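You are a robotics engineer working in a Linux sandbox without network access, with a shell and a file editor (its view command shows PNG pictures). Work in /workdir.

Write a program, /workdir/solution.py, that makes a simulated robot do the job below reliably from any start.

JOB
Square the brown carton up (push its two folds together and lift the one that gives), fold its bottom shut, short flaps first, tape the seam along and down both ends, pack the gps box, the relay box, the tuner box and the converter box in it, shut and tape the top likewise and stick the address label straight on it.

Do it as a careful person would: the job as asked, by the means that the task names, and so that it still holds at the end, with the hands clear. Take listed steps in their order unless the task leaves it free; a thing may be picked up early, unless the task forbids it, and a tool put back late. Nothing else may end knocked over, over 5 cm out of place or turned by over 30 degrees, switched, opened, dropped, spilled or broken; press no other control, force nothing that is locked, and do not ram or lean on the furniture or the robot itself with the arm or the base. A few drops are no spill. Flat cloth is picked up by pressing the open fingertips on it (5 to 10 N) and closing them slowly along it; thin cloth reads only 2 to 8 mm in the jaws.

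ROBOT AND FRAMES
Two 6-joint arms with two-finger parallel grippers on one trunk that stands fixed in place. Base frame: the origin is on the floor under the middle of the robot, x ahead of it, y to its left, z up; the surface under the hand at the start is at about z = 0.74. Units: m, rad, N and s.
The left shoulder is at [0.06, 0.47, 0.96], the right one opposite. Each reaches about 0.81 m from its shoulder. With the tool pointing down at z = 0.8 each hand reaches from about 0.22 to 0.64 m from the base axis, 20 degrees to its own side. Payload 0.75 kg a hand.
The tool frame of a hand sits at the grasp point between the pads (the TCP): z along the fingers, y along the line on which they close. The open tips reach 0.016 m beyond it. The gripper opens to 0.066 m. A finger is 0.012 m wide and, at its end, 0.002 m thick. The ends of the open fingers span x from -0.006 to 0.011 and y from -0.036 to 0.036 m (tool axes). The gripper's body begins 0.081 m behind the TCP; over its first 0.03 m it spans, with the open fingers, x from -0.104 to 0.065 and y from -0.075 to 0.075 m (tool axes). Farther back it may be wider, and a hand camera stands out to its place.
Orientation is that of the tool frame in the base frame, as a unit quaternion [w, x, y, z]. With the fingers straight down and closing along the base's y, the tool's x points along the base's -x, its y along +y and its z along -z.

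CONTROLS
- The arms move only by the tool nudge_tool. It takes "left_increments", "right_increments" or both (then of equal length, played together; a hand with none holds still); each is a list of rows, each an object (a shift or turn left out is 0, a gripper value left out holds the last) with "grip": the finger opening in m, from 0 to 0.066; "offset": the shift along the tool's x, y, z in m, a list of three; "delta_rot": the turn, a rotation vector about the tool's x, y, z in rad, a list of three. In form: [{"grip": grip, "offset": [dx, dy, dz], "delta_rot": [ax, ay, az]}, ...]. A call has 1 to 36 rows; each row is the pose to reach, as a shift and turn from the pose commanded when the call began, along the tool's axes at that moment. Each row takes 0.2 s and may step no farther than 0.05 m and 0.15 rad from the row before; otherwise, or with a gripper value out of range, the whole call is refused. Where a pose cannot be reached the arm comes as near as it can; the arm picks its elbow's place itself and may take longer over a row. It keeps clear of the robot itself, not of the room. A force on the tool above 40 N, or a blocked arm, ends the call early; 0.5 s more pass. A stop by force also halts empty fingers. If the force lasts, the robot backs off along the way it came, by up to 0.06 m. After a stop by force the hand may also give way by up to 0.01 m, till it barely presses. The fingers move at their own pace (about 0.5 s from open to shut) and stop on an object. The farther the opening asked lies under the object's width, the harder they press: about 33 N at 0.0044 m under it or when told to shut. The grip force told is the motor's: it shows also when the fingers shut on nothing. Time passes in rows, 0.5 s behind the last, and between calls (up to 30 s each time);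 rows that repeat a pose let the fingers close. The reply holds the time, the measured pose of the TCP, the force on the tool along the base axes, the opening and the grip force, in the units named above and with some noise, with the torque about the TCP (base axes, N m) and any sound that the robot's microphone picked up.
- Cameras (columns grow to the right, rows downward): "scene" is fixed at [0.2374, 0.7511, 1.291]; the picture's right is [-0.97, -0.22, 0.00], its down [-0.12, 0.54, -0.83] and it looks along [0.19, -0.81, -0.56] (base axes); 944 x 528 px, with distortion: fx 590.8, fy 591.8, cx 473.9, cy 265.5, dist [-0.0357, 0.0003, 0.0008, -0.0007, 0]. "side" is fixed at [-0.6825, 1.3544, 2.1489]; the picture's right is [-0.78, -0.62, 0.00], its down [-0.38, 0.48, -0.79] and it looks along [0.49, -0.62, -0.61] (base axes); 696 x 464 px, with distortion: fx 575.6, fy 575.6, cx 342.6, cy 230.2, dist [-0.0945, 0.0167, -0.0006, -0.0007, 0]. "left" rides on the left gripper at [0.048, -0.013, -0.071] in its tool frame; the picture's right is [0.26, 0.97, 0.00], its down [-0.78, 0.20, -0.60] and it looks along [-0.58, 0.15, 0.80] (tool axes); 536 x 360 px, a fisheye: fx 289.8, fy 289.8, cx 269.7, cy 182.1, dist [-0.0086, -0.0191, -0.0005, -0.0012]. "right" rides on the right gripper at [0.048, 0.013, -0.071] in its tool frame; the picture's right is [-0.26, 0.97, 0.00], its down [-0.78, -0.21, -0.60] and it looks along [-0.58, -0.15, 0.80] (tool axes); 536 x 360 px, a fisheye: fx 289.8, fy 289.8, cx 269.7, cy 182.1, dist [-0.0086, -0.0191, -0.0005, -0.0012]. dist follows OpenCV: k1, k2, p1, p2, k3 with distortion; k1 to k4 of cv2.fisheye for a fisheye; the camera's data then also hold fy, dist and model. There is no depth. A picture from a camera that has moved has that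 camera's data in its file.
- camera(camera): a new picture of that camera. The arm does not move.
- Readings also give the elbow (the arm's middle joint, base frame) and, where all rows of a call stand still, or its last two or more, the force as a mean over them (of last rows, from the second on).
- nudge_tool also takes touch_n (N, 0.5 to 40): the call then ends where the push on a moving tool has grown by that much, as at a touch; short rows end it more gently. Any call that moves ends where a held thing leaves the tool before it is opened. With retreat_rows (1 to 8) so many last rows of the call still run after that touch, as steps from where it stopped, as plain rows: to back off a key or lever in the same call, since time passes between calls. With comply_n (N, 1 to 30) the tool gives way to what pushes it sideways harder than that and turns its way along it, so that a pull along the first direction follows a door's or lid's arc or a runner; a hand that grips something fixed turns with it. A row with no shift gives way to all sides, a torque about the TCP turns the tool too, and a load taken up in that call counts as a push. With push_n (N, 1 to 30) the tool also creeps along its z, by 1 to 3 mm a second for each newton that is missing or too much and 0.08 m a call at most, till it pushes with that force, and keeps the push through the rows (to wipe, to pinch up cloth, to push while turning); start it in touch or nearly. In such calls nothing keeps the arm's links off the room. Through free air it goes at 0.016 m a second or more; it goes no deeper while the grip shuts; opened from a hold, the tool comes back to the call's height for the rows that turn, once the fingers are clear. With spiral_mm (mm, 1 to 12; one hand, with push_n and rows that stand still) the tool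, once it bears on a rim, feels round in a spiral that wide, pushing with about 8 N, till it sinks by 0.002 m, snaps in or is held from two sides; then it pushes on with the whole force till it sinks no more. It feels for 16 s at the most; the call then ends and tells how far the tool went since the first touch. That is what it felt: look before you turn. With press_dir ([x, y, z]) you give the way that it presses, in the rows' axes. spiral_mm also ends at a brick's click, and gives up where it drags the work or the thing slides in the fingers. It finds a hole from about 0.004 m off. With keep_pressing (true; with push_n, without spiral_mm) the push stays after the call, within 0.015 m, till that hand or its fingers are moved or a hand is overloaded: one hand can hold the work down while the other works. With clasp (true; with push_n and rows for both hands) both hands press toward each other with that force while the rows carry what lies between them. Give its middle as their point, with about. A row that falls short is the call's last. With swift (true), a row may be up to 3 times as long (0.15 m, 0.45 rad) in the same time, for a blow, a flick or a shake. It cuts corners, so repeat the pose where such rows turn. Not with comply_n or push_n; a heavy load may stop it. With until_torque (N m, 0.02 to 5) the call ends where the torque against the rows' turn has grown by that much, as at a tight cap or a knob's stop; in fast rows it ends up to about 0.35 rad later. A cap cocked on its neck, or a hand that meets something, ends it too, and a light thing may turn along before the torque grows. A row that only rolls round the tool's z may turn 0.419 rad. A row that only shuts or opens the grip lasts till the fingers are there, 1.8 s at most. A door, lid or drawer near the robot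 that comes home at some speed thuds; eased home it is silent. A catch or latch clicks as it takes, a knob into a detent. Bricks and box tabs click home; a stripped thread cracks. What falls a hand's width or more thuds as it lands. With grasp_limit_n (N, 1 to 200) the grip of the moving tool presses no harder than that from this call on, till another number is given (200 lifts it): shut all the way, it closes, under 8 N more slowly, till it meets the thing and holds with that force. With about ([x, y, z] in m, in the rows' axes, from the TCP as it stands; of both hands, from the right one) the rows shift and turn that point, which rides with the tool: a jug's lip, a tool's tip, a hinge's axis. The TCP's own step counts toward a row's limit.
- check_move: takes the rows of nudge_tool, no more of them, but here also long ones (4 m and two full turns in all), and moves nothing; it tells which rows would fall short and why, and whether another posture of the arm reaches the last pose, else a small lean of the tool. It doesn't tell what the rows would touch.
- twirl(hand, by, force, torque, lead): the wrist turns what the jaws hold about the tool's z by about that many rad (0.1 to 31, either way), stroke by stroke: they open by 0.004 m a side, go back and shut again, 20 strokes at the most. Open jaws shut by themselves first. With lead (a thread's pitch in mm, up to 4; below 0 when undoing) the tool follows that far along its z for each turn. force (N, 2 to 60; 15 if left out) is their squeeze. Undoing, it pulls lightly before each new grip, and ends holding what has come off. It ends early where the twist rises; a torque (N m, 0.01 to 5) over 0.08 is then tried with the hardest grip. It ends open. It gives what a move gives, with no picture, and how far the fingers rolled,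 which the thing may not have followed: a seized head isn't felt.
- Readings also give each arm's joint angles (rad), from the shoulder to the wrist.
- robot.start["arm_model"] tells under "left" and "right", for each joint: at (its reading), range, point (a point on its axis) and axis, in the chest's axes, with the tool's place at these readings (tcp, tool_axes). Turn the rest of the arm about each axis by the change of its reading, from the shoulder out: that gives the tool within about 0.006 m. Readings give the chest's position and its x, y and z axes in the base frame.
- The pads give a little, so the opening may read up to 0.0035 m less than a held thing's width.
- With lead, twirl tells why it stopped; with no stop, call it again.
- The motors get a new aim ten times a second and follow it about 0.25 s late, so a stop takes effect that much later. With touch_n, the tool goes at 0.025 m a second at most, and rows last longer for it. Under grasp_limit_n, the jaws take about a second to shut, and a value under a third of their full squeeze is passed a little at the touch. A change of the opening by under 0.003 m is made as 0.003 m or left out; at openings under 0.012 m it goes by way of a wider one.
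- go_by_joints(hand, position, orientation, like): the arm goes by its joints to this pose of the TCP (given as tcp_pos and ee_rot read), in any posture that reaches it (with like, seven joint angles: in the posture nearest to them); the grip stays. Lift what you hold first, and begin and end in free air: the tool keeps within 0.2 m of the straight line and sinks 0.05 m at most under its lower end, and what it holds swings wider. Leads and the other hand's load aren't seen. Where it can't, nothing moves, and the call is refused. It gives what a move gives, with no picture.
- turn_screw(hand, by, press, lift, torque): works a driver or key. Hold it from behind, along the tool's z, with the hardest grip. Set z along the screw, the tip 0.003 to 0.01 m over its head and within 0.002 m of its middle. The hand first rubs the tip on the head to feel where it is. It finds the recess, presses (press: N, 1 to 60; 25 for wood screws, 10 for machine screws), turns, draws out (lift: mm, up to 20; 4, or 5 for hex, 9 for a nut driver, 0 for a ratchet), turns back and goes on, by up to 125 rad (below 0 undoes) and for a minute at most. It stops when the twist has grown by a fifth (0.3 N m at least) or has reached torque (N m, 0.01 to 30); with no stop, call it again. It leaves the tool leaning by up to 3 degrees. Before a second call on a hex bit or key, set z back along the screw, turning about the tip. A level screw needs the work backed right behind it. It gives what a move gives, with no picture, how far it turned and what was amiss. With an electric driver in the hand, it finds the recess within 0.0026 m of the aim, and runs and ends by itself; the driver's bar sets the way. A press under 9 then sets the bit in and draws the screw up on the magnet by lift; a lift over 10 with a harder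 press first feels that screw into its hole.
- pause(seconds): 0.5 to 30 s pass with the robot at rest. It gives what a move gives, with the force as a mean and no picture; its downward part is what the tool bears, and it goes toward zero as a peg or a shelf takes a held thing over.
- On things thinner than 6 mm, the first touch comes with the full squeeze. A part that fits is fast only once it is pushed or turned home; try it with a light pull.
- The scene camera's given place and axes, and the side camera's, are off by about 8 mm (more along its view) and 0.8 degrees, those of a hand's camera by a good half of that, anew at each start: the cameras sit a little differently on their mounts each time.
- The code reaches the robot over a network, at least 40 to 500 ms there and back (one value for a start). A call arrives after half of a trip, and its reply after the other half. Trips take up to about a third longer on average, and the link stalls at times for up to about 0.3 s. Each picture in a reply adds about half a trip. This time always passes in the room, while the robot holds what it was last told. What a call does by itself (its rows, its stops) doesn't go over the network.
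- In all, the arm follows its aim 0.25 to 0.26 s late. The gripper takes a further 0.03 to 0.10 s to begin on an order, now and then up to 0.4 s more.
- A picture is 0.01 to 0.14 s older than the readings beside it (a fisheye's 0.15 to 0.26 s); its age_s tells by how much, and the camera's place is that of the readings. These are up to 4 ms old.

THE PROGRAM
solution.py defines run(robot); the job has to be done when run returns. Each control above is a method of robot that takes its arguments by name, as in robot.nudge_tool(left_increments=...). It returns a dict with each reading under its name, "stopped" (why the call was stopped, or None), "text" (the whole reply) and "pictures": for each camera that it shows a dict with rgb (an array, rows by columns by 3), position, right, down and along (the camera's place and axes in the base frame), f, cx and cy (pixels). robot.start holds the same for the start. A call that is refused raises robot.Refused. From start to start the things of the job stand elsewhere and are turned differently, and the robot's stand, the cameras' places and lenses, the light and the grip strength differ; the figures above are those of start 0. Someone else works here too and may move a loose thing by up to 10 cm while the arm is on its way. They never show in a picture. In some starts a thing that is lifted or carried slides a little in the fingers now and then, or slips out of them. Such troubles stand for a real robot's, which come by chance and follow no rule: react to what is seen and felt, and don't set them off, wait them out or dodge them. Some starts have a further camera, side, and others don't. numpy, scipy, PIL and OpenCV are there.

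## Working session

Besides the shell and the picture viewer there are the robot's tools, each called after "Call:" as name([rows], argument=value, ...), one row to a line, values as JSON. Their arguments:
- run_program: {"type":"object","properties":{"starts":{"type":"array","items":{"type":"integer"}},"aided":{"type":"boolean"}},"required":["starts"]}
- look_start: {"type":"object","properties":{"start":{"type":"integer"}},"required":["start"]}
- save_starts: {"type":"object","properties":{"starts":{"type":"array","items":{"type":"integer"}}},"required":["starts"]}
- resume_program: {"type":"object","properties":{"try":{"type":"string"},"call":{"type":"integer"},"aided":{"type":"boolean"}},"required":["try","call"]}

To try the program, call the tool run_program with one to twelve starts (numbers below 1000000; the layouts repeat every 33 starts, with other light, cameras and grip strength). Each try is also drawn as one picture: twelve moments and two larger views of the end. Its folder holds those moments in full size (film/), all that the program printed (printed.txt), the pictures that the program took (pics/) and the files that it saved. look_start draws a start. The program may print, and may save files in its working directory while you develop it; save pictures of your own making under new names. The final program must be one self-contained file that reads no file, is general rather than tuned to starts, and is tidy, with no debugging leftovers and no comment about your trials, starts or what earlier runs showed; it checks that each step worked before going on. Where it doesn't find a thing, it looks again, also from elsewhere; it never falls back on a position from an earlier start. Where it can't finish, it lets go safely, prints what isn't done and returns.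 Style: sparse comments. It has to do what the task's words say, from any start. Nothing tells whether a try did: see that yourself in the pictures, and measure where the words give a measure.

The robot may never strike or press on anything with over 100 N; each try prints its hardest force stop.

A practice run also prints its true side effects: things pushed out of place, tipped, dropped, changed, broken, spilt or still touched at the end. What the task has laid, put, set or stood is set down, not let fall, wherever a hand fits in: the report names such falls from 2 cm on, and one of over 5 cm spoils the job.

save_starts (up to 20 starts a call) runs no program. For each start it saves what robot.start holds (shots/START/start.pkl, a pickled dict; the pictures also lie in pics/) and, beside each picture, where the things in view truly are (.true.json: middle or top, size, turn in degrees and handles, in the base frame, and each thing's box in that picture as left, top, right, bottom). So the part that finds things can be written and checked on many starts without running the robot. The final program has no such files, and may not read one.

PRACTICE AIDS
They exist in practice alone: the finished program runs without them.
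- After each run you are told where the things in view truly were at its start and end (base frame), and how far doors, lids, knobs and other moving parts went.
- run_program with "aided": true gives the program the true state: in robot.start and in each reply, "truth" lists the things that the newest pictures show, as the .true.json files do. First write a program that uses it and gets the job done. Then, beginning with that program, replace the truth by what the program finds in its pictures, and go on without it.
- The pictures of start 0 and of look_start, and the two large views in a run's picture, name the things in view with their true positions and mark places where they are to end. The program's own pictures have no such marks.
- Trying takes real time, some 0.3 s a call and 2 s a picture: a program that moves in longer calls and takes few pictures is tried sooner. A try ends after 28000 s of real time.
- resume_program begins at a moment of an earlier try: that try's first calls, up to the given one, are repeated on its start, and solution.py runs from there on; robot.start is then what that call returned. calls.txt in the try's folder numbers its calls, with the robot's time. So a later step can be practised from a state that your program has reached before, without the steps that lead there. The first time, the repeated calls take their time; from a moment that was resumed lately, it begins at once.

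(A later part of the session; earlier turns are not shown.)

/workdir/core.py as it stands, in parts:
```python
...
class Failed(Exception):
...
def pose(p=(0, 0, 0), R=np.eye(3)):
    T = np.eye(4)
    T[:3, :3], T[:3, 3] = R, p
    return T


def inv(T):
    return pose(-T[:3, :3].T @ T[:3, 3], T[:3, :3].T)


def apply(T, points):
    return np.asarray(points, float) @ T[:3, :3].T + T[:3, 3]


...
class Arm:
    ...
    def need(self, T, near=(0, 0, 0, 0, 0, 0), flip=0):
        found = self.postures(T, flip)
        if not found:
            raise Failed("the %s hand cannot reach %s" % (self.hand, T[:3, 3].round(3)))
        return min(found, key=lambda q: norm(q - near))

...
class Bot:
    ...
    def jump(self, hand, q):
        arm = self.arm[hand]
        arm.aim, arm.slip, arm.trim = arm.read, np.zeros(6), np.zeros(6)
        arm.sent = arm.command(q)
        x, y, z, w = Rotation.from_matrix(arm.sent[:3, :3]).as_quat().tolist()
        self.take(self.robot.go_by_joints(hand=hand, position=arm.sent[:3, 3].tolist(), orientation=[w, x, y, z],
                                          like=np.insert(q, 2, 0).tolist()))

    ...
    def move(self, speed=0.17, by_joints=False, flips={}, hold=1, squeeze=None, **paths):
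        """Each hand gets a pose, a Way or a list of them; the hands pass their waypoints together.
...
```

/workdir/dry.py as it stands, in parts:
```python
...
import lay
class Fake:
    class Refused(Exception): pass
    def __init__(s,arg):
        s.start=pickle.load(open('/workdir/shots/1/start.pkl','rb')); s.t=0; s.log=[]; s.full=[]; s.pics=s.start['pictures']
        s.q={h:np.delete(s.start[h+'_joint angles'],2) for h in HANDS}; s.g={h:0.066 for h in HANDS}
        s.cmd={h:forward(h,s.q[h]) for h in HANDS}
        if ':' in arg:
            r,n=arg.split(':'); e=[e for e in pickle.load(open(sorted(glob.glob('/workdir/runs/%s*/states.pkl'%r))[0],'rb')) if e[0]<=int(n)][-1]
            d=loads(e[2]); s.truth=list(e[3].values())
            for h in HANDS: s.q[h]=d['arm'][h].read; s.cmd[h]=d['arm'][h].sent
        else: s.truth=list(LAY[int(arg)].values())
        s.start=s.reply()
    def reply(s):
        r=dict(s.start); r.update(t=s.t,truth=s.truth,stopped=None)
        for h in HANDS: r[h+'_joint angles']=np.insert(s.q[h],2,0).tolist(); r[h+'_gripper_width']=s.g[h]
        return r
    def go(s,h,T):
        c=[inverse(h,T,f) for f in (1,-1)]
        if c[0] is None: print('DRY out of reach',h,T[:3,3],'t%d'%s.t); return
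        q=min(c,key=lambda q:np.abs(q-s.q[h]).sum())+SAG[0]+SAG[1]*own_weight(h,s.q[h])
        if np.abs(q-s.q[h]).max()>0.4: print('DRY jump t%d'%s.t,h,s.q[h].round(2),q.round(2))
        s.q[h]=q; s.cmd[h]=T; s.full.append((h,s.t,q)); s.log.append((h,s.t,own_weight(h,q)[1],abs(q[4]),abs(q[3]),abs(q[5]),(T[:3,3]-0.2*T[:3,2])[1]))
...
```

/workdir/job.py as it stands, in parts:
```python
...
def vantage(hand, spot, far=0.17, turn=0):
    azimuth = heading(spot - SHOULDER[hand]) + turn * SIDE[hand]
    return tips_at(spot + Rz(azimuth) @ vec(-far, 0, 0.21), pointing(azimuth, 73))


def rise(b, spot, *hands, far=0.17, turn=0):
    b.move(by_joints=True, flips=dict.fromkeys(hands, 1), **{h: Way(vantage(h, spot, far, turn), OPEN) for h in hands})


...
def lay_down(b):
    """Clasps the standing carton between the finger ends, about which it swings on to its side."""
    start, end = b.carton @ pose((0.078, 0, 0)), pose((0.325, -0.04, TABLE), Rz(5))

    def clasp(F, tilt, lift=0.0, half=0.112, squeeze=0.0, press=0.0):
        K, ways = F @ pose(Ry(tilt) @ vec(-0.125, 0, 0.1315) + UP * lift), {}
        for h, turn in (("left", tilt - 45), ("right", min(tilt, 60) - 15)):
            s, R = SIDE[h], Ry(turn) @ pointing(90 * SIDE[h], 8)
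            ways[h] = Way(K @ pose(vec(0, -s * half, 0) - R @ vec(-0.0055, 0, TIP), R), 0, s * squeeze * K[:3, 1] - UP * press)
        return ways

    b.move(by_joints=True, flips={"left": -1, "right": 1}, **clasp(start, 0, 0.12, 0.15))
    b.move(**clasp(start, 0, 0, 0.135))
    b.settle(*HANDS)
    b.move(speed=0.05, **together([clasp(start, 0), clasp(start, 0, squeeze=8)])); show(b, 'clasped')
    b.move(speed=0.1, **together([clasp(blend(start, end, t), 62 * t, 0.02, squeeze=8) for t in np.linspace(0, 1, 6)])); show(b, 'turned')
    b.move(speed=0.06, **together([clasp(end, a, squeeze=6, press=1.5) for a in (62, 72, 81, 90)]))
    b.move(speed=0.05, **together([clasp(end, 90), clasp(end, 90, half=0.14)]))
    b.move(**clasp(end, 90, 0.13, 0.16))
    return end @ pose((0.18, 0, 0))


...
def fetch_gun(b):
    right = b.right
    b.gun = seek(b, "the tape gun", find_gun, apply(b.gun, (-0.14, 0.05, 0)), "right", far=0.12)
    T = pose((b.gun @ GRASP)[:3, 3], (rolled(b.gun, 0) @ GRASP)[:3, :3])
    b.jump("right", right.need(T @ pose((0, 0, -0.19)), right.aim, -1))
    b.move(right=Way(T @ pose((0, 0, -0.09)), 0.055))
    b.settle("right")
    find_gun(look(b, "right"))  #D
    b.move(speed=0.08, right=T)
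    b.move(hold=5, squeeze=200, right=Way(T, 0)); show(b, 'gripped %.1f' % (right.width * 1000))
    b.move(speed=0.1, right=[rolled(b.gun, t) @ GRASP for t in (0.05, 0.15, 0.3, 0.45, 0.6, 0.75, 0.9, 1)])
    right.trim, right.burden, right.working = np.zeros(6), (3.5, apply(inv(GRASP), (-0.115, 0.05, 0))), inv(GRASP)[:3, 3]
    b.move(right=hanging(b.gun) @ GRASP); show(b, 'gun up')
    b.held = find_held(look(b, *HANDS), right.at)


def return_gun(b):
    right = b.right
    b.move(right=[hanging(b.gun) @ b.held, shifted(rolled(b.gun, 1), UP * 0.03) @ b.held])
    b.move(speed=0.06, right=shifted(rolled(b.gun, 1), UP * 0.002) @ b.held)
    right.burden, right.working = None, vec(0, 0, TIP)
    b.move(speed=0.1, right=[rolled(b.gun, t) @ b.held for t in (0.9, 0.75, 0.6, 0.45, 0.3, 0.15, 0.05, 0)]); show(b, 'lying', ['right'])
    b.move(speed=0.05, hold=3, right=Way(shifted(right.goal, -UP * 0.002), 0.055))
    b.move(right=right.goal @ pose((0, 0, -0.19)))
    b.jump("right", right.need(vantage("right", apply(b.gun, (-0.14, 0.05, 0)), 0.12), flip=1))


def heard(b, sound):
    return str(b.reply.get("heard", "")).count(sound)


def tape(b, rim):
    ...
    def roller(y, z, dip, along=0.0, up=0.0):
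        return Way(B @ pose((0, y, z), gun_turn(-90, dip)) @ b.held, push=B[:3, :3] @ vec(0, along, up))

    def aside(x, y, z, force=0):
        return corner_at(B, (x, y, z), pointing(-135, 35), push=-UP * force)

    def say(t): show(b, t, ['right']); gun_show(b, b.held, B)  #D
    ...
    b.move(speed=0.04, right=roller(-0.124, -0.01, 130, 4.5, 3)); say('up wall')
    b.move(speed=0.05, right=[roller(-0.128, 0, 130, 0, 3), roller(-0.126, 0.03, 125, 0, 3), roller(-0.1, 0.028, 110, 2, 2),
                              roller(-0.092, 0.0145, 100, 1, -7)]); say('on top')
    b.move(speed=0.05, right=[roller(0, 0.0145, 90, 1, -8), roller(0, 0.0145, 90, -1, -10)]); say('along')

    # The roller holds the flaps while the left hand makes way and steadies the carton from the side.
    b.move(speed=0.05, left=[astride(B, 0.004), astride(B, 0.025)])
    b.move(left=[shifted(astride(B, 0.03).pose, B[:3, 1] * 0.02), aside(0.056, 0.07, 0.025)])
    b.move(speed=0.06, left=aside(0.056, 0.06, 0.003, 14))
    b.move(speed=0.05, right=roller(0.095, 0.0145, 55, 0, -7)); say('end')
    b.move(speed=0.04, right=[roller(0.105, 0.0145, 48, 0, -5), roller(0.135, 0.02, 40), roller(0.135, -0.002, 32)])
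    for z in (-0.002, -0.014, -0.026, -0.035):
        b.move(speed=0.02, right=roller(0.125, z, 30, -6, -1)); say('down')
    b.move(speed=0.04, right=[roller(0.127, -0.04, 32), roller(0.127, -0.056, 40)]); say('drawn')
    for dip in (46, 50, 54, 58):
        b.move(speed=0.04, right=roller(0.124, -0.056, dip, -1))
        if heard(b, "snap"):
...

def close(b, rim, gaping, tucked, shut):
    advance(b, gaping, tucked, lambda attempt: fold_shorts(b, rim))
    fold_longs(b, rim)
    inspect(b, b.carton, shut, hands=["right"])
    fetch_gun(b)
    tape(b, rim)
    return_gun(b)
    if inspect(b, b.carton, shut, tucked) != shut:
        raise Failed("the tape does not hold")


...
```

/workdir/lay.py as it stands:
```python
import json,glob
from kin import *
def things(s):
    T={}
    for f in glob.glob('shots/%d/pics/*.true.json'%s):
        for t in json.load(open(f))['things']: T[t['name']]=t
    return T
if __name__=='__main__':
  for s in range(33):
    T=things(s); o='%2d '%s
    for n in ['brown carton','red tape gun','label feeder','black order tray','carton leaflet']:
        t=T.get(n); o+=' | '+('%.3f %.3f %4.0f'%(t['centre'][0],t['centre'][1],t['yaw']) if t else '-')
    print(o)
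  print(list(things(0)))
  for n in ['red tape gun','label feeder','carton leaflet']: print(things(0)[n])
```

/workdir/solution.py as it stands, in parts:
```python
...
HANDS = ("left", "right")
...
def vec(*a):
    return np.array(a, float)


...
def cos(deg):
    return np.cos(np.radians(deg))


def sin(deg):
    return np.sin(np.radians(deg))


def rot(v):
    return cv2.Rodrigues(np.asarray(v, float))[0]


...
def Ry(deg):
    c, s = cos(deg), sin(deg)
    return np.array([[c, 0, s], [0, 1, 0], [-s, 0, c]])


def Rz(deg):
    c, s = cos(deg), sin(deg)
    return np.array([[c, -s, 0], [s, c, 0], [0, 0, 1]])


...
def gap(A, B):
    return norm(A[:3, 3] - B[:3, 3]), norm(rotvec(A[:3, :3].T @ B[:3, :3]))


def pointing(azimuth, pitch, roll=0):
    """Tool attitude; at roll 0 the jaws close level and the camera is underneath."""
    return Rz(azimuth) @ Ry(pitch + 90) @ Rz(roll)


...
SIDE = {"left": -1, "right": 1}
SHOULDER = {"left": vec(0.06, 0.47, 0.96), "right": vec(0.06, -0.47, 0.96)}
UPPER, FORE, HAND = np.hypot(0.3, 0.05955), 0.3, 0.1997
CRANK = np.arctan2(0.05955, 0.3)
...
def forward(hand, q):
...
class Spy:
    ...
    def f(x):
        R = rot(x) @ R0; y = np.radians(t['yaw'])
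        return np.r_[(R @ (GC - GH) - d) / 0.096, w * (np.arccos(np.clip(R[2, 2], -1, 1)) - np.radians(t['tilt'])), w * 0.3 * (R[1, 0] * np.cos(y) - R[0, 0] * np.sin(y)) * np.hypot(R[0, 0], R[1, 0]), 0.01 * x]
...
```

View /workdir/runs/116_start34/film.png

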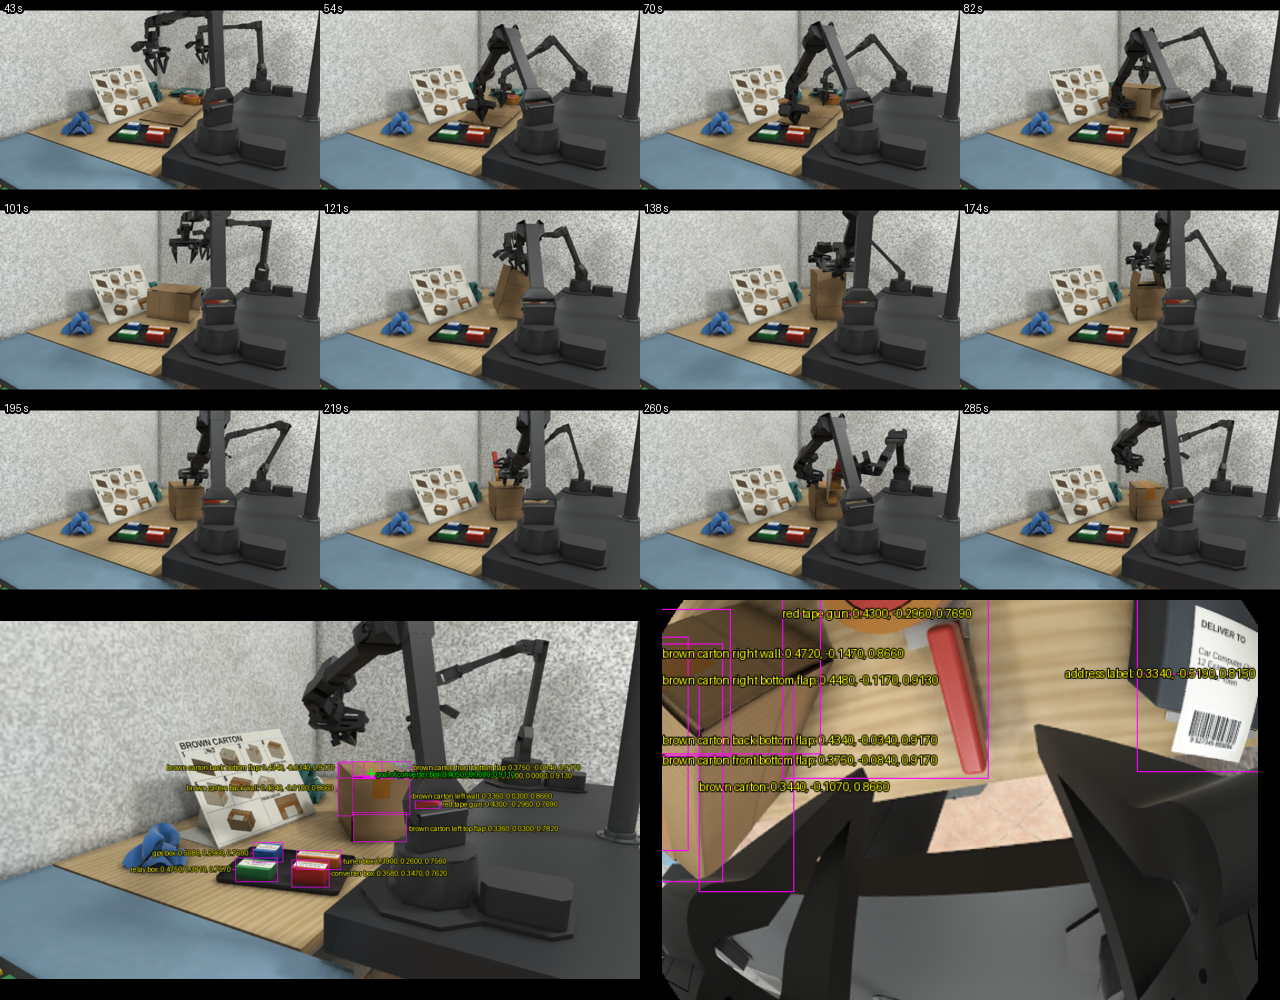

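```bash
cd /workdir && python3 - <<'E'
s=open('/workdir/job.py').read()
s=s.replace('''    b.jump("right", right.need(T @ pose((0, 0, -0.19)), right.aim, -1))
''','''    b.move(by_joints=True, flips={"right": -1}, right=T @ pose((0, 0, -0.19))); print(right.read)
''')
s=s.replace('''    b.jump("right", right.need(vantage("right", apply(b.gun, (-0.14, 0.05, 0)), 0.12), flip=1))
''','''    rise(b, apply(b.gun, (-0.14, 0.05, 0)), "right", far=0.12); print(right.read)
''')
a=s.index("    b.move(speed=0.06, left=aside(0.056, 0.06, 0.003, 14))"); e=s.index("def close(b")
s=s[:a]+'''    b.move(speed=0.06, left=aside(0.056, 0.06, 0.003, 18))
    b.move(speed=0.05, right=roller(0.095, 0.0145, 55, 0, -7)); say('end')
    b.move(speed=0.04, right=[roller(0.105, 0.0145, 48, 0, -5), roller(0.135, 0.02, 40), roller(0.135, -0.002, 29)])
    rips = 0
    for z in (-0.002, -0.012, -0.022, -0.029, -0.034, -0.039):
        b.move(speed=0.02, right=roller(0.122, z, 27, -6, -1)); say('down')
        rips += heard(b, "rip")
        if rips >= 3:
            break
    b.move(speed=0.04, right=[roller(0.129, z, 29), roller(0.127, -0.056, 40)]); say('drawn')
    for way in [roller(0.122, -0.056, dip, -1) for dip in (46, 51, 56)] + [roller(0.15, z, 55) for z in (-0.056, 0.05, 0.1)]:
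        b.move(speed=0.06, right=way); say('cut')
        if heard(b, "snap"):
            break
    else:
        raise Failed("the tape is not cut")
    z = apply(inv(B) @ way.pose, inv(b.held)[:3, 3])[2]
    b.move(speed=0.08, right=[roller(0.155, z, 55), roller(0.155, 0.06, 55)], left=aside(0.056, 0.06, 0.003, 8))
    b.move(right=[roller(0.05, 0.07, 70), roller(-0.14, 0.07, 90)], left=[aside(0.056, 0.06, 0.003), aside(0.07, 0.11, 0.08)])


'''+s[e:]
s=s.replace('''    else:
        raise Failed("the tape is not cut")''','''    else:
        print("NOT CUT")''')
open('/workdir/job.py','w').write(s)
E
./go 116 117 "fetch_gun(b); tape(b, BOTTOM); return_gun(b); inspect(b, b.carton, 'shut below')" 3; python3 dry.py 116:117
```

```text
116:117 t542 l M13.8@528 q5 2.32@149 r M13.5@431 q5 2.59@123 ymin -0.51@464
```

Call:
resume_program(try="116_start34", call=39, aided=true)

```text
start 34: the program ran to its end; ended at 59 s after 11 calls; force stops 0; side effects: none; picture: runs/117_start34/film.png
truly, at the start (base frame, m): brown carton middle [0.462, 0.041, 0.742], turned -86.0 degrees; gps box middle [0.508, 0.296, 0.76], turned 106.0 degrees; brown carton inside top [0.418, 0.038, 0.818], turned -86.0 degrees; relay box middle [0.475, 0.381, 0.757], turned 106.0 degrees; tuner box middle [0.39, 0.26, 0.756], turned 106.0 degrees; converter box middle [0.358, 0.347, 0.762], turned 106.0 degrees; address label middle [0.334, -0.519, 0.815], turned -104.0 degrees; brown carton back bottom flap middle [0.385, -0.115, 0.751], turned to 0.0 degrees (shut 90.0, open 0.0); brown carton front bottom flap middle [0.373, 0.034, 0.742], turned to 0.0 degrees (shut 90.0, open 0.0); brown carton left bottom flap middle [0.375, 0.07, 0.748], turned to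 0.0 degrees (shut 90.0, open 0.0); brown carton right bottom flap middle [0.392, -0.15, 0.744], turned to -0.0 degrees (shut 90.0, open 0.0); black order tray middle [0.43, 0.321, 0.747], turned 106.0 degrees; brown carton back wall middle [0.474, -0.108, 0.751], turned to 178.0 degrees (shut 90.0, open 0.0); brown carton left wall middle [0.459, 0.076, 0.748], turned to 2.0 degrees (shut 90.0, open 0.0); brown carton left top flap middle [0.544, 0.083, 0.748], turned to 0.0 degrees (shut 90.0, open 0.0); brown carton back top flap middle [0.562, -0.101, 0.751], turned to 0.0 degrees (shut 90.0, open 0.0)
truly, at the end (base frame, m): brown carton middle [0.462, 0.041, 0.742], turned -86.0 degrees; gps box middle [0.508, 0.296, 0.76], turned 106.0 degrees; brown carton inside top [0.418, 0.038, 0.818], turned -86.0 degrees; relay box middle [0.475, 0.381, 0.757], turned 106.0 degrees; tuner box middle [0.39, 0.26, 0.756], turned 106.0 degrees; converter box middle [0.358, 0.347, 0.762], turned 106.0 degrees; address label middle [0.334, -0.519, 0.815], turned -104.0 degrees; label feeder middle [0.36, -0.526, 0.777], turned -104.0 degrees; red tape gun middle [0.431, -0.304, 0.769], turned -2.0 degrees; black order tray middle [0.43, 0.321, 0.747], turned 106.0 degrees; brown carton right bottom flap middle [0.392, -0.15, 0.744], turned to -0.0 degrees (shut 90.0, open 0.0); brown carton left bottom flap middle [0.375, 0.07, 0.748], turned to 0.0 degrees (shut 90.0, open 0.0); brown carton back bottom flap middle [0.385, -0.115, 0.751], turned to 0.0 degrees (shut 90.0, open 0.0); brown carton left wall middle [0.459, 0.076, 0.748], turned to 2.0 degrees (shut 90.0, open 0.0); brown carton front bottom flap middle [0.373, 0.034, 0.742], turned to 0.0 degrees (shut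 90.0, open 0.0); brown carton left top flap middle [0.544, 0.083, 0.748], turned to 0.0 degrees (shut 90.0, open 0.0)
truly, parts that move: brown carton back bottom flap turns from 90 (shut) to 0 (open) degrees: 0 at the start, 0 to 0 on the way, 0 at the end; brown carton front bottom flap turns from 90 (shut) to 0 (open) degrees: 0 at the start, 0 to 0 on the way, 0 at the end; brown carton left bottom flap turns from 90 (shut) to 0 (open) degrees: 0 at the start, 0 to 0 on the way, 0 at the end; brown carton right bottom flap turns from 90 (shut) to 0 (open) degrees: -0 at the start, -0 to -0 on the way, -0 at the end; brown carton back wall turns from 90 (shut) to 0 (open) degrees: 178 at the start, 178 to 178 on the way, 178 at the end; brown carton left wall turns from 90 (shut) to 0 (open) degrees: 2 at the start, 2 to 2 on the way, 2 at the end; brown carton left top flap turns from 90 (shut) to 0 (open) degrees: 0 at the start, 0 to 0 on the way, 0 at the end; brown carton back top flap turns from 90 (shut) to 0 (open) degrees: 0 at the start, 0 to 0 on the way, 0 at the end
MOVED 0 brown carton [0.347, -0.105, 0.866] -52.0 [0.462, 0.041, 0.742] -86.0 0.38
[ 0.026 -0.168  2.203  0.108  1.459 -2.21 ]
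EXTRA row 5 (row 5: the arm would meet the robot's body; short by 0.01 m and 0.0 rad)
['419,run', '1166,run', '950,fetch_gun', '293,move', '267,play'] <run_path>.Failed: right hand out of reach, approached as far as the arm can
```

Call:
resume_program(try="116_start34", call=117, aided=true)

```text
start 34: the program ran to its end; ended at 310 s after 54 calls; force stops 0; side effects: none; picture: runs/118_start34/film.png
truly, at the start (base frame, m): brown carton middle [0.462, 0.041, 0.742], turned -86.0 degrees; gps box middle [0.508, 0.296, 0.76], turned 106.0 degrees; brown carton inside top [0.418, 0.038, 0.818], turned -86.0 degrees; relay box middle [0.475, 0.381, 0.757], turned 106.0 degrees; tuner box middle [0.39, 0.26, 0.756], turned 106.0 degrees; converter box middle [0.358, 0.347, 0.762], turned 106.0 degrees; address label middle [0.334, -0.519, 0.815], turned -104.0 degrees; brown carton back bottom flap middle [0.385, -0.115, 0.751], turned to 0.0 degrees (shut 90.0, open 0.0); brown carton front bottom flap middle [0.373, 0.034, 0.742], turned to 0.0 degrees (shut 90.0, open 0.0); brown carton left bottom flap middle [0.375, 0.07, 0.748], turned to 0.0 degrees (shut 90.0, open 0.0); brown carton right bottom flap middle [0.392, -0.15, 0.744], turned to -0.0 degrees (shut 90.0, open 0.0); black order tray middle [0.43, 0.321, 0.747], turned 106.0 degrees; brown carton back wall middle [0.474, -0.108, 0.751], turned to 178.0 degrees (shut 90.0, open 0.0); brown carton left wall middle [0.459, 0.076, 0.748], turned to 2.0 degrees (shut 90.0, open 0.0); brown carton left top flap middle [0.544, 0.083, 0.748], turned to 0.0 degrees (shut 90.0, open 0.0); brown carton back top flap middle [0.562, -0.101, 0.751], turned to 0.0 degrees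 (shut 90.0, open 0.0)
truly, at the end (base frame, m): brown carton middle [0.344, -0.107, 0.866], turned -52.0 degrees; gps box middle [0.508, 0.296, 0.76], turned 106.0 degrees; brown carton inside top [0.405, -0.06, 0.911], turned -52.0 degrees; relay box middle [0.475, 0.381, 0.757], turned 106.0 degrees; tuner box middle [0.39, 0.26, 0.756], turned 106.0 degrees; converter box middle [0.358, 0.347, 0.762], turned 106.0 degrees; address label middle [0.334, -0.519, 0.815], turned -104.0 degrees; brown carton right wall middle [0.473, -0.147, 0.866], turned to 91.2 degrees (shut 90.0, open 0.0); brown carton left wall middle [0.336, 0.03, 0.866], turned to 91.2 degrees (shut 90.0, open 0.0); brown carton left bottom flap middle [0.36, 0.0, 0.913], turned to 90.4 degrees (shut 90.0, open 0.0); brown carton right top flap middle [0.472, -0.147, 0.782], turned to -0.0 degrees (shut 90.0, open 0.0); brown carton left top flap middle [0.336, 0.03, 0.782], turned to 0.0 degrees (shut 90.0, open 0.0); red tape gun middle [0.425, -0.298, 0.769], turned -2.0 degrees; brown carton front bottom flap middle [0.375, -0.083, 0.917], turned to 90.3 degrees (shut 90.0, open 0.0); brown carton front top flap middle [0.345, -0.106, 0.778], turned to 2.0 degrees (shut 90.0, open 0.0); brown carton back bottom flap middle [0.434, -0.034, 0.917], turned to 90.3 degrees (shut 90.0, open 0.0)
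truly, parts that move: brown carton back bottom flap turns from 90 (shut) to 0 (open) degrees: 0 at the start, -0.6 to 90.4 on the way, 90.3 at the end; brown carton front bottom flap turns from 90 (shut) to 0 (open) degrees: 0 at the start, -0.4 to 90.4 on the way, 90.3 at the end; brown carton left bottom flap turns from 90 (shut) to 0 (open) degrees: 0 at the start, -1.2 to 148.3 on the way, 90.4 at the end; brown carton right bottom flap turns from 90 (shut) to 0 (open) degrees: -0 at the start, -0.4 to 149.4 on the way, 90.5 at the end; brown carton back wall turns from 90 (shut) to 0 (open) degrees: 178 at the start, 86.5 to 178 on the way, 88.8 at the end; brown carton left wall turns from 90 (shut) to 0 (open) degrees: 2 at the start, 2 to 93.5 on the way, 91.2 at the end; brown carton left top flap turns from 90 (shut) to 0 (open) degrees: 0 at the start, 0 to 0 on the way, 0 at the end; brown carton back top flap turns from 90 (shut) to 0 (open) degrees: 0 at the start, 0 to 5.3 on the way, 1.9 at the end
 3.] w21.9 [-0.54, -0.55, 0.13]
EXTRA rip
up wall [138 t226] r1,-2,-2 F3,-3,-9 |
   roller [   7. -127.  -14.] el 127 off [ 2. 14. -6.] [-0.  2.  5.] w22.5 [-0.47, -0.57, 0.07]
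EXTRA rip
on top [139 t231] r1,-1,1 F4,1,1 |
   roller [  6. -87.  14.] el 101 off [ 0. -1. -7.] [-0.  3.  0.] w21.6 [0.34, 0.18, 0.03]
EXTRA rip, rip, rip
along [140 t235] r-3,3,1 F-1,-3,5 | ftf=4 346,-105,866 y-52 t90
   roller [ 1. -2. 14.] el 90 off [-1. -3. -1.] [-0.  1. -1.] w21.6 [0.4, 0.32, -0.03]
EXTRA rip, rip, rip
end [144 t249] r-1,1,5 F1,-5,1 | ktf=4
   roller [-6. 90. 15.] el 53 off [-1.  6.  6.] [ 0. -1.  2.] w21.6 [-0.3, -0.23, 0.12]
EXTRA rip
down [146 t256] r-5,2,6 F-2,12,-6 |
   roller [ -7. 125. -14.] el 30 off [ -5. -11.   7.] [ 0. -1. -3.] w22.2 [0.65, 0.56, 0.05]
EXTRA rip
down [147 t257] r-5,3,2 F-3,4,-2 |
   roller [ -7. 126. -21.] el 30 off [ -5. -12.   8.] [ 0. -2. -4.] w22.5 [0.6, 0.52, -0.03]
down [148 t259] r-6,2,3 F-2,3,-2 | 347,-105,866 y-52 t90
   roller [ -6. 126. -32.] el 31 off [ -6. -13.   7.] [ 0. -1. -4.] w22.5 [0.55, 0.58, 0.02]
EXTRA rip
down [149 t260] r-6,2,2 F-4,3,-2 |
   roller [ -6. 125. -37.] el 30 off [ -5. -11.   7.] [ 0. -1. -4.] w22.5 [0.55, 0.59, 0.03]
drawn [150 t262] r1,0,3 F1,8,-6 |
   roller [ -7. 137. -65.] el 43 off [ -4. -11.   6.] [ 0. -1. -4.] w22.5 [0.29, 0.2, -0.09]
cut [151 t263] r-4,2,3 F0,8,-6 |
   roller [ -7. 127. -62.] el 49 off [ -5. -12.   7.] [ 0. -2. -4.] w22.5 [0.32, 0.17, -0.17]
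cut [152 t265] r-1,0,2 F0,8,-5 |
   roller [ -8. 130. -61.] el 54 off [ -4. -12.   7.] [ 0. -2. -4.] w22.5 [0.29, 0.14, -0.12]
cut [153 t266] r3,-1,2 F0,7,-5 |
   roller [ -9. 138. -60.] el 60 off [ -6. -15.   8.] [ 0. -2. -4.] w22.5 [0.29, 0.22, -0.08]
MOVED 154 red tape gun [0.3, 0.071, 1.003] -54.0 [0.282, 0.094, 1.004] -54.0 0.05
cut [154 t267] r3,-1,1 F1,-6,-4 |
   roller [ -8. 165. -59.] el 59 off [ -5. -12.   7.] [ 0. -1. -4.] w22.5 [0.18, 0.13, 0.08]
EXTRA snap
cut [155 t270] r3,-1,2 F0,1,-6 |
   roller [ -7. 167.  44.] el 59 off [ -5. -14.   5.] [ 0. -1. -4.] w22.5 [0.21, 0.05, -0.12]
lying [160 t287] r0,-1,0 F0,0,-1 | ftf=2 344,-107,866 y-52 t90
[ 0.422 -0.419  2.238  0.014  1.021 -0.044]
seen shut below [167 t301] l-2,-1,0 F1,-2,-2 r0,0,-1 F-1,-3,-2 |
EXTRA row 4 (row 4: the arm would meet the robot's body; short by 0.021 m and 0.0 rad)
['419,run', '1167,run', '1140,turn_over', '659,advance', '1140,<lambda>', '842,lay_down', '293,move', '267,play'] <run_path>.Failed: left hand out of reach, approached as far as the arm can
```

```bash
cd /workdir
python3 - <<'E'
s=open('/workdir/job.py').read()
a=s.index("    b.move(speed=0.04, right=[roller(0.129, z, 29)"); e=s.index("def close(b")
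s=s[:a]+'''    b.move(speed=0.05, right=[roller(0.13, z, 29), roller(0.14, -0.04, 50)])
    b.move(speed=0.1, right=[roller(0.16, -0.02, 55), roller(0.16, 0.07, 55)]); say('cut')
    cut = heard(b, "snap")
    b.move(right=[roller(0.05, 0.08, 70), roller(-0.14, 0.07, 90)], left=[aside(0.056, 0.06, 0.003), aside(0.07, 0.11, 0.08)])
    if not cut and not heard(b, "snap"):
        print("NOT CUT")


'''+s[e:]
s=s.replace("; print(right.read)","")
s=s.replace('''    b.move(by_joints=True, flips={"left": -1, "right": 1}, **clasp(start, 0, 0.12, 0.15))''','''    rise(b, apply(b.carton, (0, 0, 0.1)), *HANDS, far=0.3)
    b.move(by_joints=True, flips={"left": -1, "right": 1}, **clasp(start, 0, 0.12, 0.15))''')
open('/workdir/job.py','w').write(s)
s=open('/workdir/dry.py').read()
s=s.replace("""        for h in HANDS:
            rows=k.get(h+'_increments'); T0=s.cmd[h]
            for r in rows or []:
                T=T0@pose(r['offset'],rot(r['delta_rot'])); d=gap(T,s.cmd[h])
                if d[0]>0.05 or d[1]>0.15: print('DRY row too long t%d'%s.t,h,d)
                s.go(h,T); s.g[h]=r.get('grip',s.g[h])
            if rows: n=len(rows)
""","""        R={h:k[h+'_increments'] for h in HANDS if h+'_increments' in k}; T0=dict(s.cmd); n=len(next(iter(R.values()))); near=9
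        for i in range(n):
            for h in R:
                r=R[h][i]; T=T0[h]@pose(r['offset'],rot(r['delta_rot'])); d=gap(T,s.cmd[h])
                if d[0]>0.05 or d[1]>0.15: print('DRY row too long t%d'%s.t,h,d)
                s.go(h,T); s.g[h]=r.get('grip',s.g[h])
            A,B=(balls(h,s.q[h]) for h in HANDS); near=min(near,(norm(A[:,None]-B[None],axis=2)-RAD[:,None]-RAD[None]).min())
        if near<float(os.environ.get('NEAR',0.012)): print('DRY near %.0f t%d'%(near*1000,s.t),[f.name+':%d'%f.lineno for f in traceback.extract_stack() if f.filename=='solution.py'][-5:-3])
""")
s=s.replace("class Fake:","""BALL=np.array([(0,0,0,.014),(0,0,-.045,.035),(0,.055,-.095,.025),(0,-.055,-.095,.025),(-.085,0,-.085,.032),(-.05,0,-.1,.025),(.048,0,-.08,.022),(0,0,-.14,.04),(0,0,-.2,.035)]); RAD=np.r_[BALL[:,3],[.033]*4]
def balls(h,q):
    T=forward(h,q); P=apply(T,BALL[:,:3]); e=SHOULDER[h]+UPPER*Rz(SIDE[h]*np.degrees(q[0]))@vec(np.sin(q[1]+CRANK),0,np.cos(q[1]+CRANK))
    return np.vstack([P,np.linspace(P[-1],e,6)[1:5]])
class Fake:""")
open('/workdir/dry.py','w').write(s)
E
./go; python3 dry.py 1 | cut -c1-140; grep -n "b.move" solution.py | sed -n '1,1p'
```

```text
1 t710 l M13.8@696 q5 2.35@326 r M13.8@80 q5 2.65@105 ymin -0.51@19
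575:        b.move(by_joints=True, flips=dict.fromkeys(HANDS, np.sign(q[4])),
```

```bash
cd /workdir && NEAR=0.05 python3 dry.py 1 | cut -c1-140; cp solution.py /tmp/keep.py; sed -i '/rise(b, apply(b.carton, (0, 0, 0.1)), \*HANDS, far=0.3)/d' solution.py; NEAR=0.05 python3 dry.py 1 | grep lay_down; cp /tmp/keep.py solution.py
```

```text
1 t710 l M13.8@696 q5 2.35@326 r M13.8@80 q5 2.65@105 ymin -0.51@19
   DRY near 49 t225 ['close:1018', 'tape:994'] <- along [141 t226] r-3,0,1
   DRY near 38 t689 ['address:1155', 'stick_label:1101'] <- == make_top [372 t657] l
   DRY near 35 t691 ['address:1155', 'stick_label:1102'] <- == make_top [372 t657] l
   DRY near 41 t692 ['address:1155', 'stick_label:1103'] <- == make_top [372 t657] l
```

```bash
cd /workdir && ./go 118 167 "lay_down(b)"; sed -i '/rise(b, apply(b.carton, (0, 0, 0.1)), \*HANDS, far=0.3)/d' solution.py; cat >> dry.py <<'E'
if os.environ.get('P'):
    for l in f.full[:int(os.environ['P'])]: T=forward(l[0],l[2]); print(l[0][0],l[2].round(2),T[:3,3].round(3),apply(T,(-.11,0,-.085)).round(3))
E
NEAR=0.2 P=14 python3 dry.py 118:167 | cut -c1-150; tail -3 runs/118_start34/calls.txt
```

```text
118:167 t22 l M11.1@15 q5 1.60@20 r M12.8@5 q5 2.61@9 ymin -0.40@20
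   DRY near 63 t0 ['run:1162', 'lay_down:841'] <- 
   DRY near 197 t9 ['run:1162', 'lay_down:844'] <- 
   DRY near 199 t11 ['run:1162', 'lay_down:845'] <- clasped [172 t11] l-6,2,
l [ 1.01  0.13  1.41  0.01  1.25 -0.09] [0.307 0.074 1.073] [0.339 0.008 1.191]
r [ 0.83 -0.12  1.68  0.08  1.34 -0.17] [ 0.298 -0.184  1.075] [ 0.348 -0.115  1.185]
l [ 1.03  0.13  1.46  0.05  1.13 -0.15] [0.301 0.054 1.06 ] [ 0.325 -0.007  1.183]
r [ 0.8  -0.06  1.65  0.15  1.37 -0.29] [ 0.303 -0.18   1.065] [ 0.353 -0.106  1.172]
l [ 1.05  0.14  1.51  0.08  1.   -0.22] [0.295 0.036 1.048] [ 0.312 -0.018  1.175]
r [ 0.76 -0.01  1.62  0.22  1.41 -0.42] [ 0.308 -0.176  1.056] [ 0.358 -0.099  1.161]
l [ 1.06  0.15  1.57  0.12  0.88 -0.28] [0.288 0.02  1.036] [ 0.298 -0.027  1.167]
r [ 0.72  0.04  1.59  0.29  1.44 -0.54] [ 0.314 -0.173  1.048] [ 0.363 -0.094  1.152]
l [ 1.08  0.15  1.62  0.16  0.75 -0.34] [0.282 0.006 1.026] [ 0.285 -0.034  1.159]
r [ 0.68  0.1   1.56  0.36  1.47 -0.67] [ 0.32  -0.17   1.041] [ 0.367 -0.091  1.145]
l [ 1.1   0.15  1.67  0.19  0.63 -0.41] [ 0.276 -0.006  1.019] [ 0.272 -0.037  1.154]
r [ 0.64  0.15  1.53  0.42  1.51 -0.79] [ 0.327 -0.167  1.035] [ 0.373 -0.09   1.14 ]
l [ 1.12  0.16  1.72  0.23  0.51 -0.47] [ 0.271 -0.015  1.013] [ 0.26  -0.038  1.149]
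r [ 0.61  0.2   1.5   0.49  1.54 -0.91] [ 0.334 -0.165  1.029] [ 0.379 -0.091  1.137]
169 308.1 s nudge_tool
170 308.8 s go_by_joints
171 309.6 s go_by_joints
```

```bash
cd /workdir && python3 - <<'E'
s=open('/workdir/dry.py').read()
s=s.replace("near=9\n","near=low=9\n")
s=s.replace("        if near<float(","""            for h in R:
                P=apply(forward(h,s.q[h]),EDGE); low=min(low,np.maximum(P[:,0]-0.2,P[:,2]-0.833).min())
        if low<float(os.environ.get('LOW',0.006)): print('DRY platform %.0f t%d'%(low*1000,s.t),[f.name+':%d'%f.lineno for f in traceback.extract_stack() if f.filename=='solution.py'][-5:-3])
        if near<float(""")
s=s.replace("def balls(","EDGE=np.array([(x,y,z) for xs,ys in (((-.015,.015),(-.075,.075)),((.065,),(-.02,.02)),((-.104,),(-.025,.025))) for x in xs for y in ys for z in (-.081,-.111)]+[(x,y,z) for x in (-.03,.03) for y in (-.03,.03) for z in (-.15,-.22)])\ndef balls(")
open('/workdir/dry.py','w').write(s)
E
./go 118 167 "lay_down(b)"; LOW=0.02 python3 dry.py 118:167 | cut -c1-100
python3 - <<'E'
s=open('/workdir/job.py').read()
s=s.replace('''        for h, turn in (("left", tilt - 45), ("right", min(tilt, 60) - 15)):
            s, R = SIDE[h], Ry(turn) @ pointing(90 * SIDE[h], 8)
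''','''        for h, s in SIDE.items():
            R = Ry(min(tilt, 60) - 15) @ pointing(90 * s, 8)
''').replace('''    rise(b, apply(b.carton, (0, 0, 0.1)), *HANDS, far=0.3)
''','')
open('/workdir/job.py','w').write(s)
E
./go 118 167 "lay_down(b)"; LOW=0.03 Q="left 0 30" python3 dry.py 118:167 | cut -c1-100; ./go; LOW=0.02 python3 dry.py 1 | cut -c1-100
```

```text
118:167 t24 l M11.1@16 q5 1.60@22 r M12.8@6 q5 2.61@10 ymin -0.40@22
   DRY platform -22 t6 ['run:1163', 'lay_down:843'] <- 
   DRY platform -20 t8 ['run:1163', 'lay_down:844'] <- 
   DRY platform -21 t10 ['run:1163', 'lay_down:845'] <- 
   DRY platform 6 t12 ['run:1163', 'lay_down:846'] <- clasped [173 t13] l-6,2,
118:167 t22 l M11.1@15 q5 1.60@20 r M12.8@5 q5 2.61@9 ymin -0.40@20
   DRY platform -4 t5 ['run:1162', 'lay_down:842'] <- 
   DRY platform -4 t6 ['run:1162', 'lay_down:843'] <- 
   DRY platform 0 t9 ['run:1162', 'lay_down:844'] <- 
   DRY platform 15 t11 ['run:1162', 'lay_down:845'] <- clasped [172 t11] l-6,2,
0 [ 1.01  0.12  1.41  0.01  1.25 -0.06]
0 [ 1.06  0.12  1.57  0.1   0.89 -0.16]
0 [ 1.11  0.12  1.73  0.19  0.54 -0.26]
0 [ 1.15  0.12  1.88  0.28  0.21 -0.35]
0 [ 1.2   0.12  2.01  0.36 -0.1  -0.44]
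0 [ 1.25  0.12  2.18  0.46 -0.48 -0.54]
0 [ 1.3   0.12  2.34  0.56 -0.83 -0.64]
5 [ 1.28  0.46  2.3   0.43 -1.08 -0.45]
11 [ 1.11  0.37  2.35  0.1  -1.01 -0.12]
11 [ 0.94  0.29  2.4  -0.29 -0.99  0.25]
11 [ 0.76  0.29  2.35 -0.68 -1.03  0.65]
11 [ 0.62  0.37  2.23 -0.99 -1.11  1.01]
15 [ 0.49  0.65  1.92 -1.25 -1.23  1.29]
20 [ 0.31  0.4   1.88 -1.46 -1.25  1.6 ]
1 t708 l M13.8@695 q5 2.35@324 r M13.8@80 q5 2.65@105 ymin -0.51@19
   DRY platform 1 t103 ['<lambda>:1131', 'stand_up:818'] <- == make_square [78 t96] 
   DRY platform 1 t105 ['<lambda>:1131', 'stand_up:819'] <- == make_square [78 t96] 
   DRY platform 1 t295 ['<lambda>:1136', 'lay_down:842'] <- == make_bottom [165 t290
   DRY platform 5 t298 ['<lambda>:1136', 'lay_down:844'] <- == make_bottom [165 t290
   DRY platform 18 t301 ['<lambda>:1136', 'lay_down:845'] <- clasped [170 t301] l-4,2
   DRY platform -4 t324 ['<lambda>:1137', 'stand_up:818'] <- seen on its side [178 t3
   DRY platform -4 t326 ['<lambda>:1137', 'stand_up:819'] <- seen on its side [178 t3
   DRY platform 18 t328 ['<lambda>:1137', 'stand_up:820'] <- pinched 0.0 0.0 low 31 [
   DRY platform 16 t616 ['close:1017', 'tape:1000'] <- down [355 t617] r-30,11,
   DRY platform 12 t617 ['close:1017', 'tape:1000'] <- down [356 t618] r-30,11,
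   DRY platform 7 t619 ['close:1017', 'tape:1000'] <- down [357 t619] r-30,10,
   DRY platform 12 t620 ['close:1017', 'tape:1004'] <- down [358 t620] r-30,10,
```

```bash
cd /workdir && ./go 118 167 pass 3
```

```text
(no output)
```

Call:
resume_program(try="118_start34", call=167, aided=true)

```text
start 34: the program ran to its end; ended at 735 s after 240 calls; force stops 0; side effects: none; picture: runs/119_start34/film.png
truly, at the start (base frame, m): brown carton middle [0.462, 0.041, 0.742], turned -86.0 degrees; gps box middle [0.508, 0.296, 0.76], turned 106.0 degrees; brown carton inside top [0.418, 0.038, 0.818], turned -86.0 degrees; relay box middle [0.475, 0.381, 0.757], turned 106.0 degrees; tuner box middle [0.39, 0.26, 0.756], turned 106.0 degrees; converter box middle [0.358, 0.347, 0.762], turned 106.0 degrees; address label middle [0.334, -0.519, 0.815], turned -104.0 degrees; brown carton back bottom flap middle [0.385, -0.115, 0.751], turned to 0.0 degrees (shut 90.0, open 0.0); brown carton front bottom flap middle [0.373, 0.034, 0.742], turned to 0.0 degrees (shut 90.0, open 0.0); brown carton left bottom flap middle [0.375, 0.07, 0.748], turned to 0.0 degrees (shut 90.0, open 0.0); brown carton right bottom flap middle [0.392, -0.15, 0.744], turned to -0.0 degrees (shut 90.0, open 0.0); black order tray middle [0.43, 0.321, 0.747], turned 106.0 degrees; brown carton back wall middle [0.474, -0.108, 0.751], turned to 178.0 degrees (shut 90.0, open 0.0); brown carton left wall middle [0.459, 0.076, 0.748], turned to 2.0 degrees (shut 90.0, open 0.0); brown carton left top flap middle [0.544, 0.083, 0.748], turned to 0.0 degrees (shut 90.0, open 0.0); brown carton back top flap middle [0.562, -0.101, 0.751], turned to 0.0 degrees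 (shut 90.0, open 0.0)
truly, at the end (base frame, m): brown carton middle [0.494, -0.059, 0.792], turned -34.0 degrees; gps box middle [0.47, -0.096, 0.759], turned -125.0 degrees; relay box middle [0.418, -0.068, 0.76], turned 146.0 degrees; tuner box middle [0.506, -0.142, 0.759], turned 147.0 degrees; converter box middle [0.467, -0.096, 0.793], turned 145.0 degrees; address label middle [0.491, -0.111, 0.846], turned 44.0 degrees; brown carton back top flap middle [0.426, -0.152, 0.843], turned to 90.1 degrees (shut 90.0, open 0.0); brown carton left top flap middle [0.388, -0.081, 0.839], turned to 90.1 degrees (shut 90.0, open 0.0); brown carton back wall middle [0.405, -0.184, 0.792], turned to 88.8 degrees (shut 90.0, open 0.0); brown carton front top flap middle [0.472, -0.09, 0.843], turned to 90.3 degrees (shut 90.0, open 0.0); brown carton left wall middle [0.357, -0.059, 0.792], turned to 91.2 degrees (shut 90.0, open 0.0); brown carton right top flap middle [0.511, -0.162, 0.839], turned to 90.2 degrees (shut 90.0, open 0.0); brown carton left bottom flap middle [0.388, -0.081, 0.745], turned to 89.7 degrees (shut 90.0, open 0.0); brown carton back bottom flap middle [0.426, -0.152, 0.742], turned to 90.0 degrees (shut 90.0, open 0.0); red tape gun middle [0.423, -0.294, 0.769], turned -5.0 degrees; brown carton front bottom flap middle [0.472, -0.09, 0.742], turned to 90.0 degrees (shut 90.0, open 0.0)
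truly, parts that move: brown carton back bottom flap turns from 90 (shut) to 0 (open) degrees: 0 at the start, 0 to 90.4 on the way, 90 at the end; brown carton front bottom flap turns from 90 (shut) to 0 (open) degrees: 0 at the start, 0 to 90.4 on the way, 90 at the end; brown carton left bottom flap turns from 90 (shut) to 0 (open) degrees: 0 at the start, 0 to 90.5 on the way, 89.7 at the end; brown carton right bottom flap turns from 90 (shut) to 0 (open) degrees: -0 at the start, -0 to 90.5 on the way, 89.7 at the end; brown carton back wall turns from 90 (shut) to 0 (open) degrees: 178 at the start, 88.7 to 178 on the way, 88.8 at the end; brown carton left wall turns from 90 (shut) to 0 (open) degrees: 2 at the start, 2 to 91.3 on the way, 91.2 at the end; brown carton left top flap turns from 90 (shut) to 0 (open) degrees: 0 at the start, 0 to 148.7 on the way, 90.1 at the end; brown carton back top flap turns from 90 (shut) to 0 (open) degrees: 0 at the start, -1.4 to 90.4 on the way, 90.1 at the end
-8 |
   roller [   7. -127.  -18.] el 127 off [ 3. 16. -8.] [-0.  3.  5.] w22.5 [-0.47, -0.55, 0.02]
EXTRA rip
on top [353 t618] r1,0,2 F4,1,1 |
   roller [  5. -86.  14.] el 101 off [ 0. -2. -7.] [-0.  3. -0.] w21.6 [0.36, 0.11, 0.01]
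EXTRA rip, rip, rip
along [354 t622] r-1,2,1 F-2,-1,6 |
   roller [ 5.  1. 14.] el 91 off [-1. -4. -6.] [-0.  2. -1.] w21.6 [0.39, 0.27, -0.02]
EXTRA rip, rip, rip
end [358 t636] r-1,2,4 F0,-6,2 |
   roller [-7. 91. 14.] el 54 off [-2.  4.  5.] [ 0. -1.  1.] w21.6 [-0.2, -0.25, 0.13]
EXTRA rip
down [360 t642] r-6,3,7 F-2,11,-7 |
   roller [ -6. 125. -14.] el 30 off [ -6. -11.   5.] [ 0. -1. -4.] w22.2 [0.59, 0.58, 0.1]
EXTRA rip
down [361 t644] r-6,4,3 F-4,2,-2 |
   roller [ -7. 125. -22.] el 31 off [ -5. -12.   7.] [ 0. -1. -4.] w22.5 [0.64, 0.52, -0.02]
down [362 t645] r-7,4,6 F-3,0,-3 |
   roller [ -7. 125. -34.] el 31 off [ -6. -13.   7.] [ 0. -1. -5.] w22.5 [0.6, 0.64, 0.03]
EXTRA rip
down [363 t646] r-7,5,7 F-3,-3,-1 |
   roller [ -7. 125. -44.] el 31 off [ -7. -15.   5.] [ 0. -1. -5.] w22.5 [0.57, 0.59, 0.07]
EXTRA snap
cut [365 t652] r0,-1,3 F0,1,-7 |
   roller [ -6. 177.  62.] el 60 off [ -6. -16.   5.] [ 0. -1. -5.] w22.5 [0.21, 0.05, -0.07]
MOVED 366 red tape gun [0.279, 0.106, 1.052] -53.0 [0.529, -0.197, 1.052] 65.0 0.06
lying [369 t666] r1,-1,0 F1,0,-1 |
seen shut [376 t681] l2,2,0 F1,0,-2 r2,0,0 F-2,-2,-1 |
== make_top [376 t681] l2,2,0 F1,0,-2 r2,0,0 F-2,-2,-1 |
   label taken [ 334. -510.  915.] yaw -104 39 [884. 946.]
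MOVED 389 gps box [0.437, -0.032, 0.759] -141.0 [0.442, -0.025, 0.759] -138.0 0.21
MOVED 389 tuner box [0.459, -0.085, 0.759] 131.0 [0.466, -0.077, 0.759] 134.0 0.20
MOVED 389 converter box [0.434, -0.031, 0.793] 129.0 [0.439, -0.024, 0.793] 131.0 0.17
   label above [ 34. -29.  82.] yaw -11 39 [ 47.5 115.5]
   label down [ 42. -26.  10.] yaw -8 0 [ 1.5 18.5]
   label out [ 42. -27.   3.] yaw -8 0 [1.5 4.5]
MOVED 402 gps box [0.442, -0.025, 0.759] -138.0 [0.47, -0.096, 0.759] -125.0 0.11
MOVED 402 relay box [0.398, 0.014, 0.76] 133.0 [0.418, -0.068, 0.76] 146.0 0.10
MOVED 402 tuner box [0.467, -0.078, 0.759] 134.0 [0.506, -0.142, 0.759] 147.0 0.14
MOVED 402 converter box [0.439, -0.025, 0.793] 132.0 [0.467, -0.096, 0.793] 145.0 0.08
MOVED 402 address label [0.459, -0.045, 0.846] 31.0 [0.491, -0.111, 0.846] 44.0 0.06
   label wiped [ 25. -99.   3.] yaw 5 0 [1.5 4.5]
seen shut [407 t735] l3,1,2 F2,-2,0 r-2,2,0 F0,0,-3 | 494,-59,792 y-34 t90
== address [407 t735] l3,1,2 F2,-2,0 r-2,2,0 F0,0,-3 |
```

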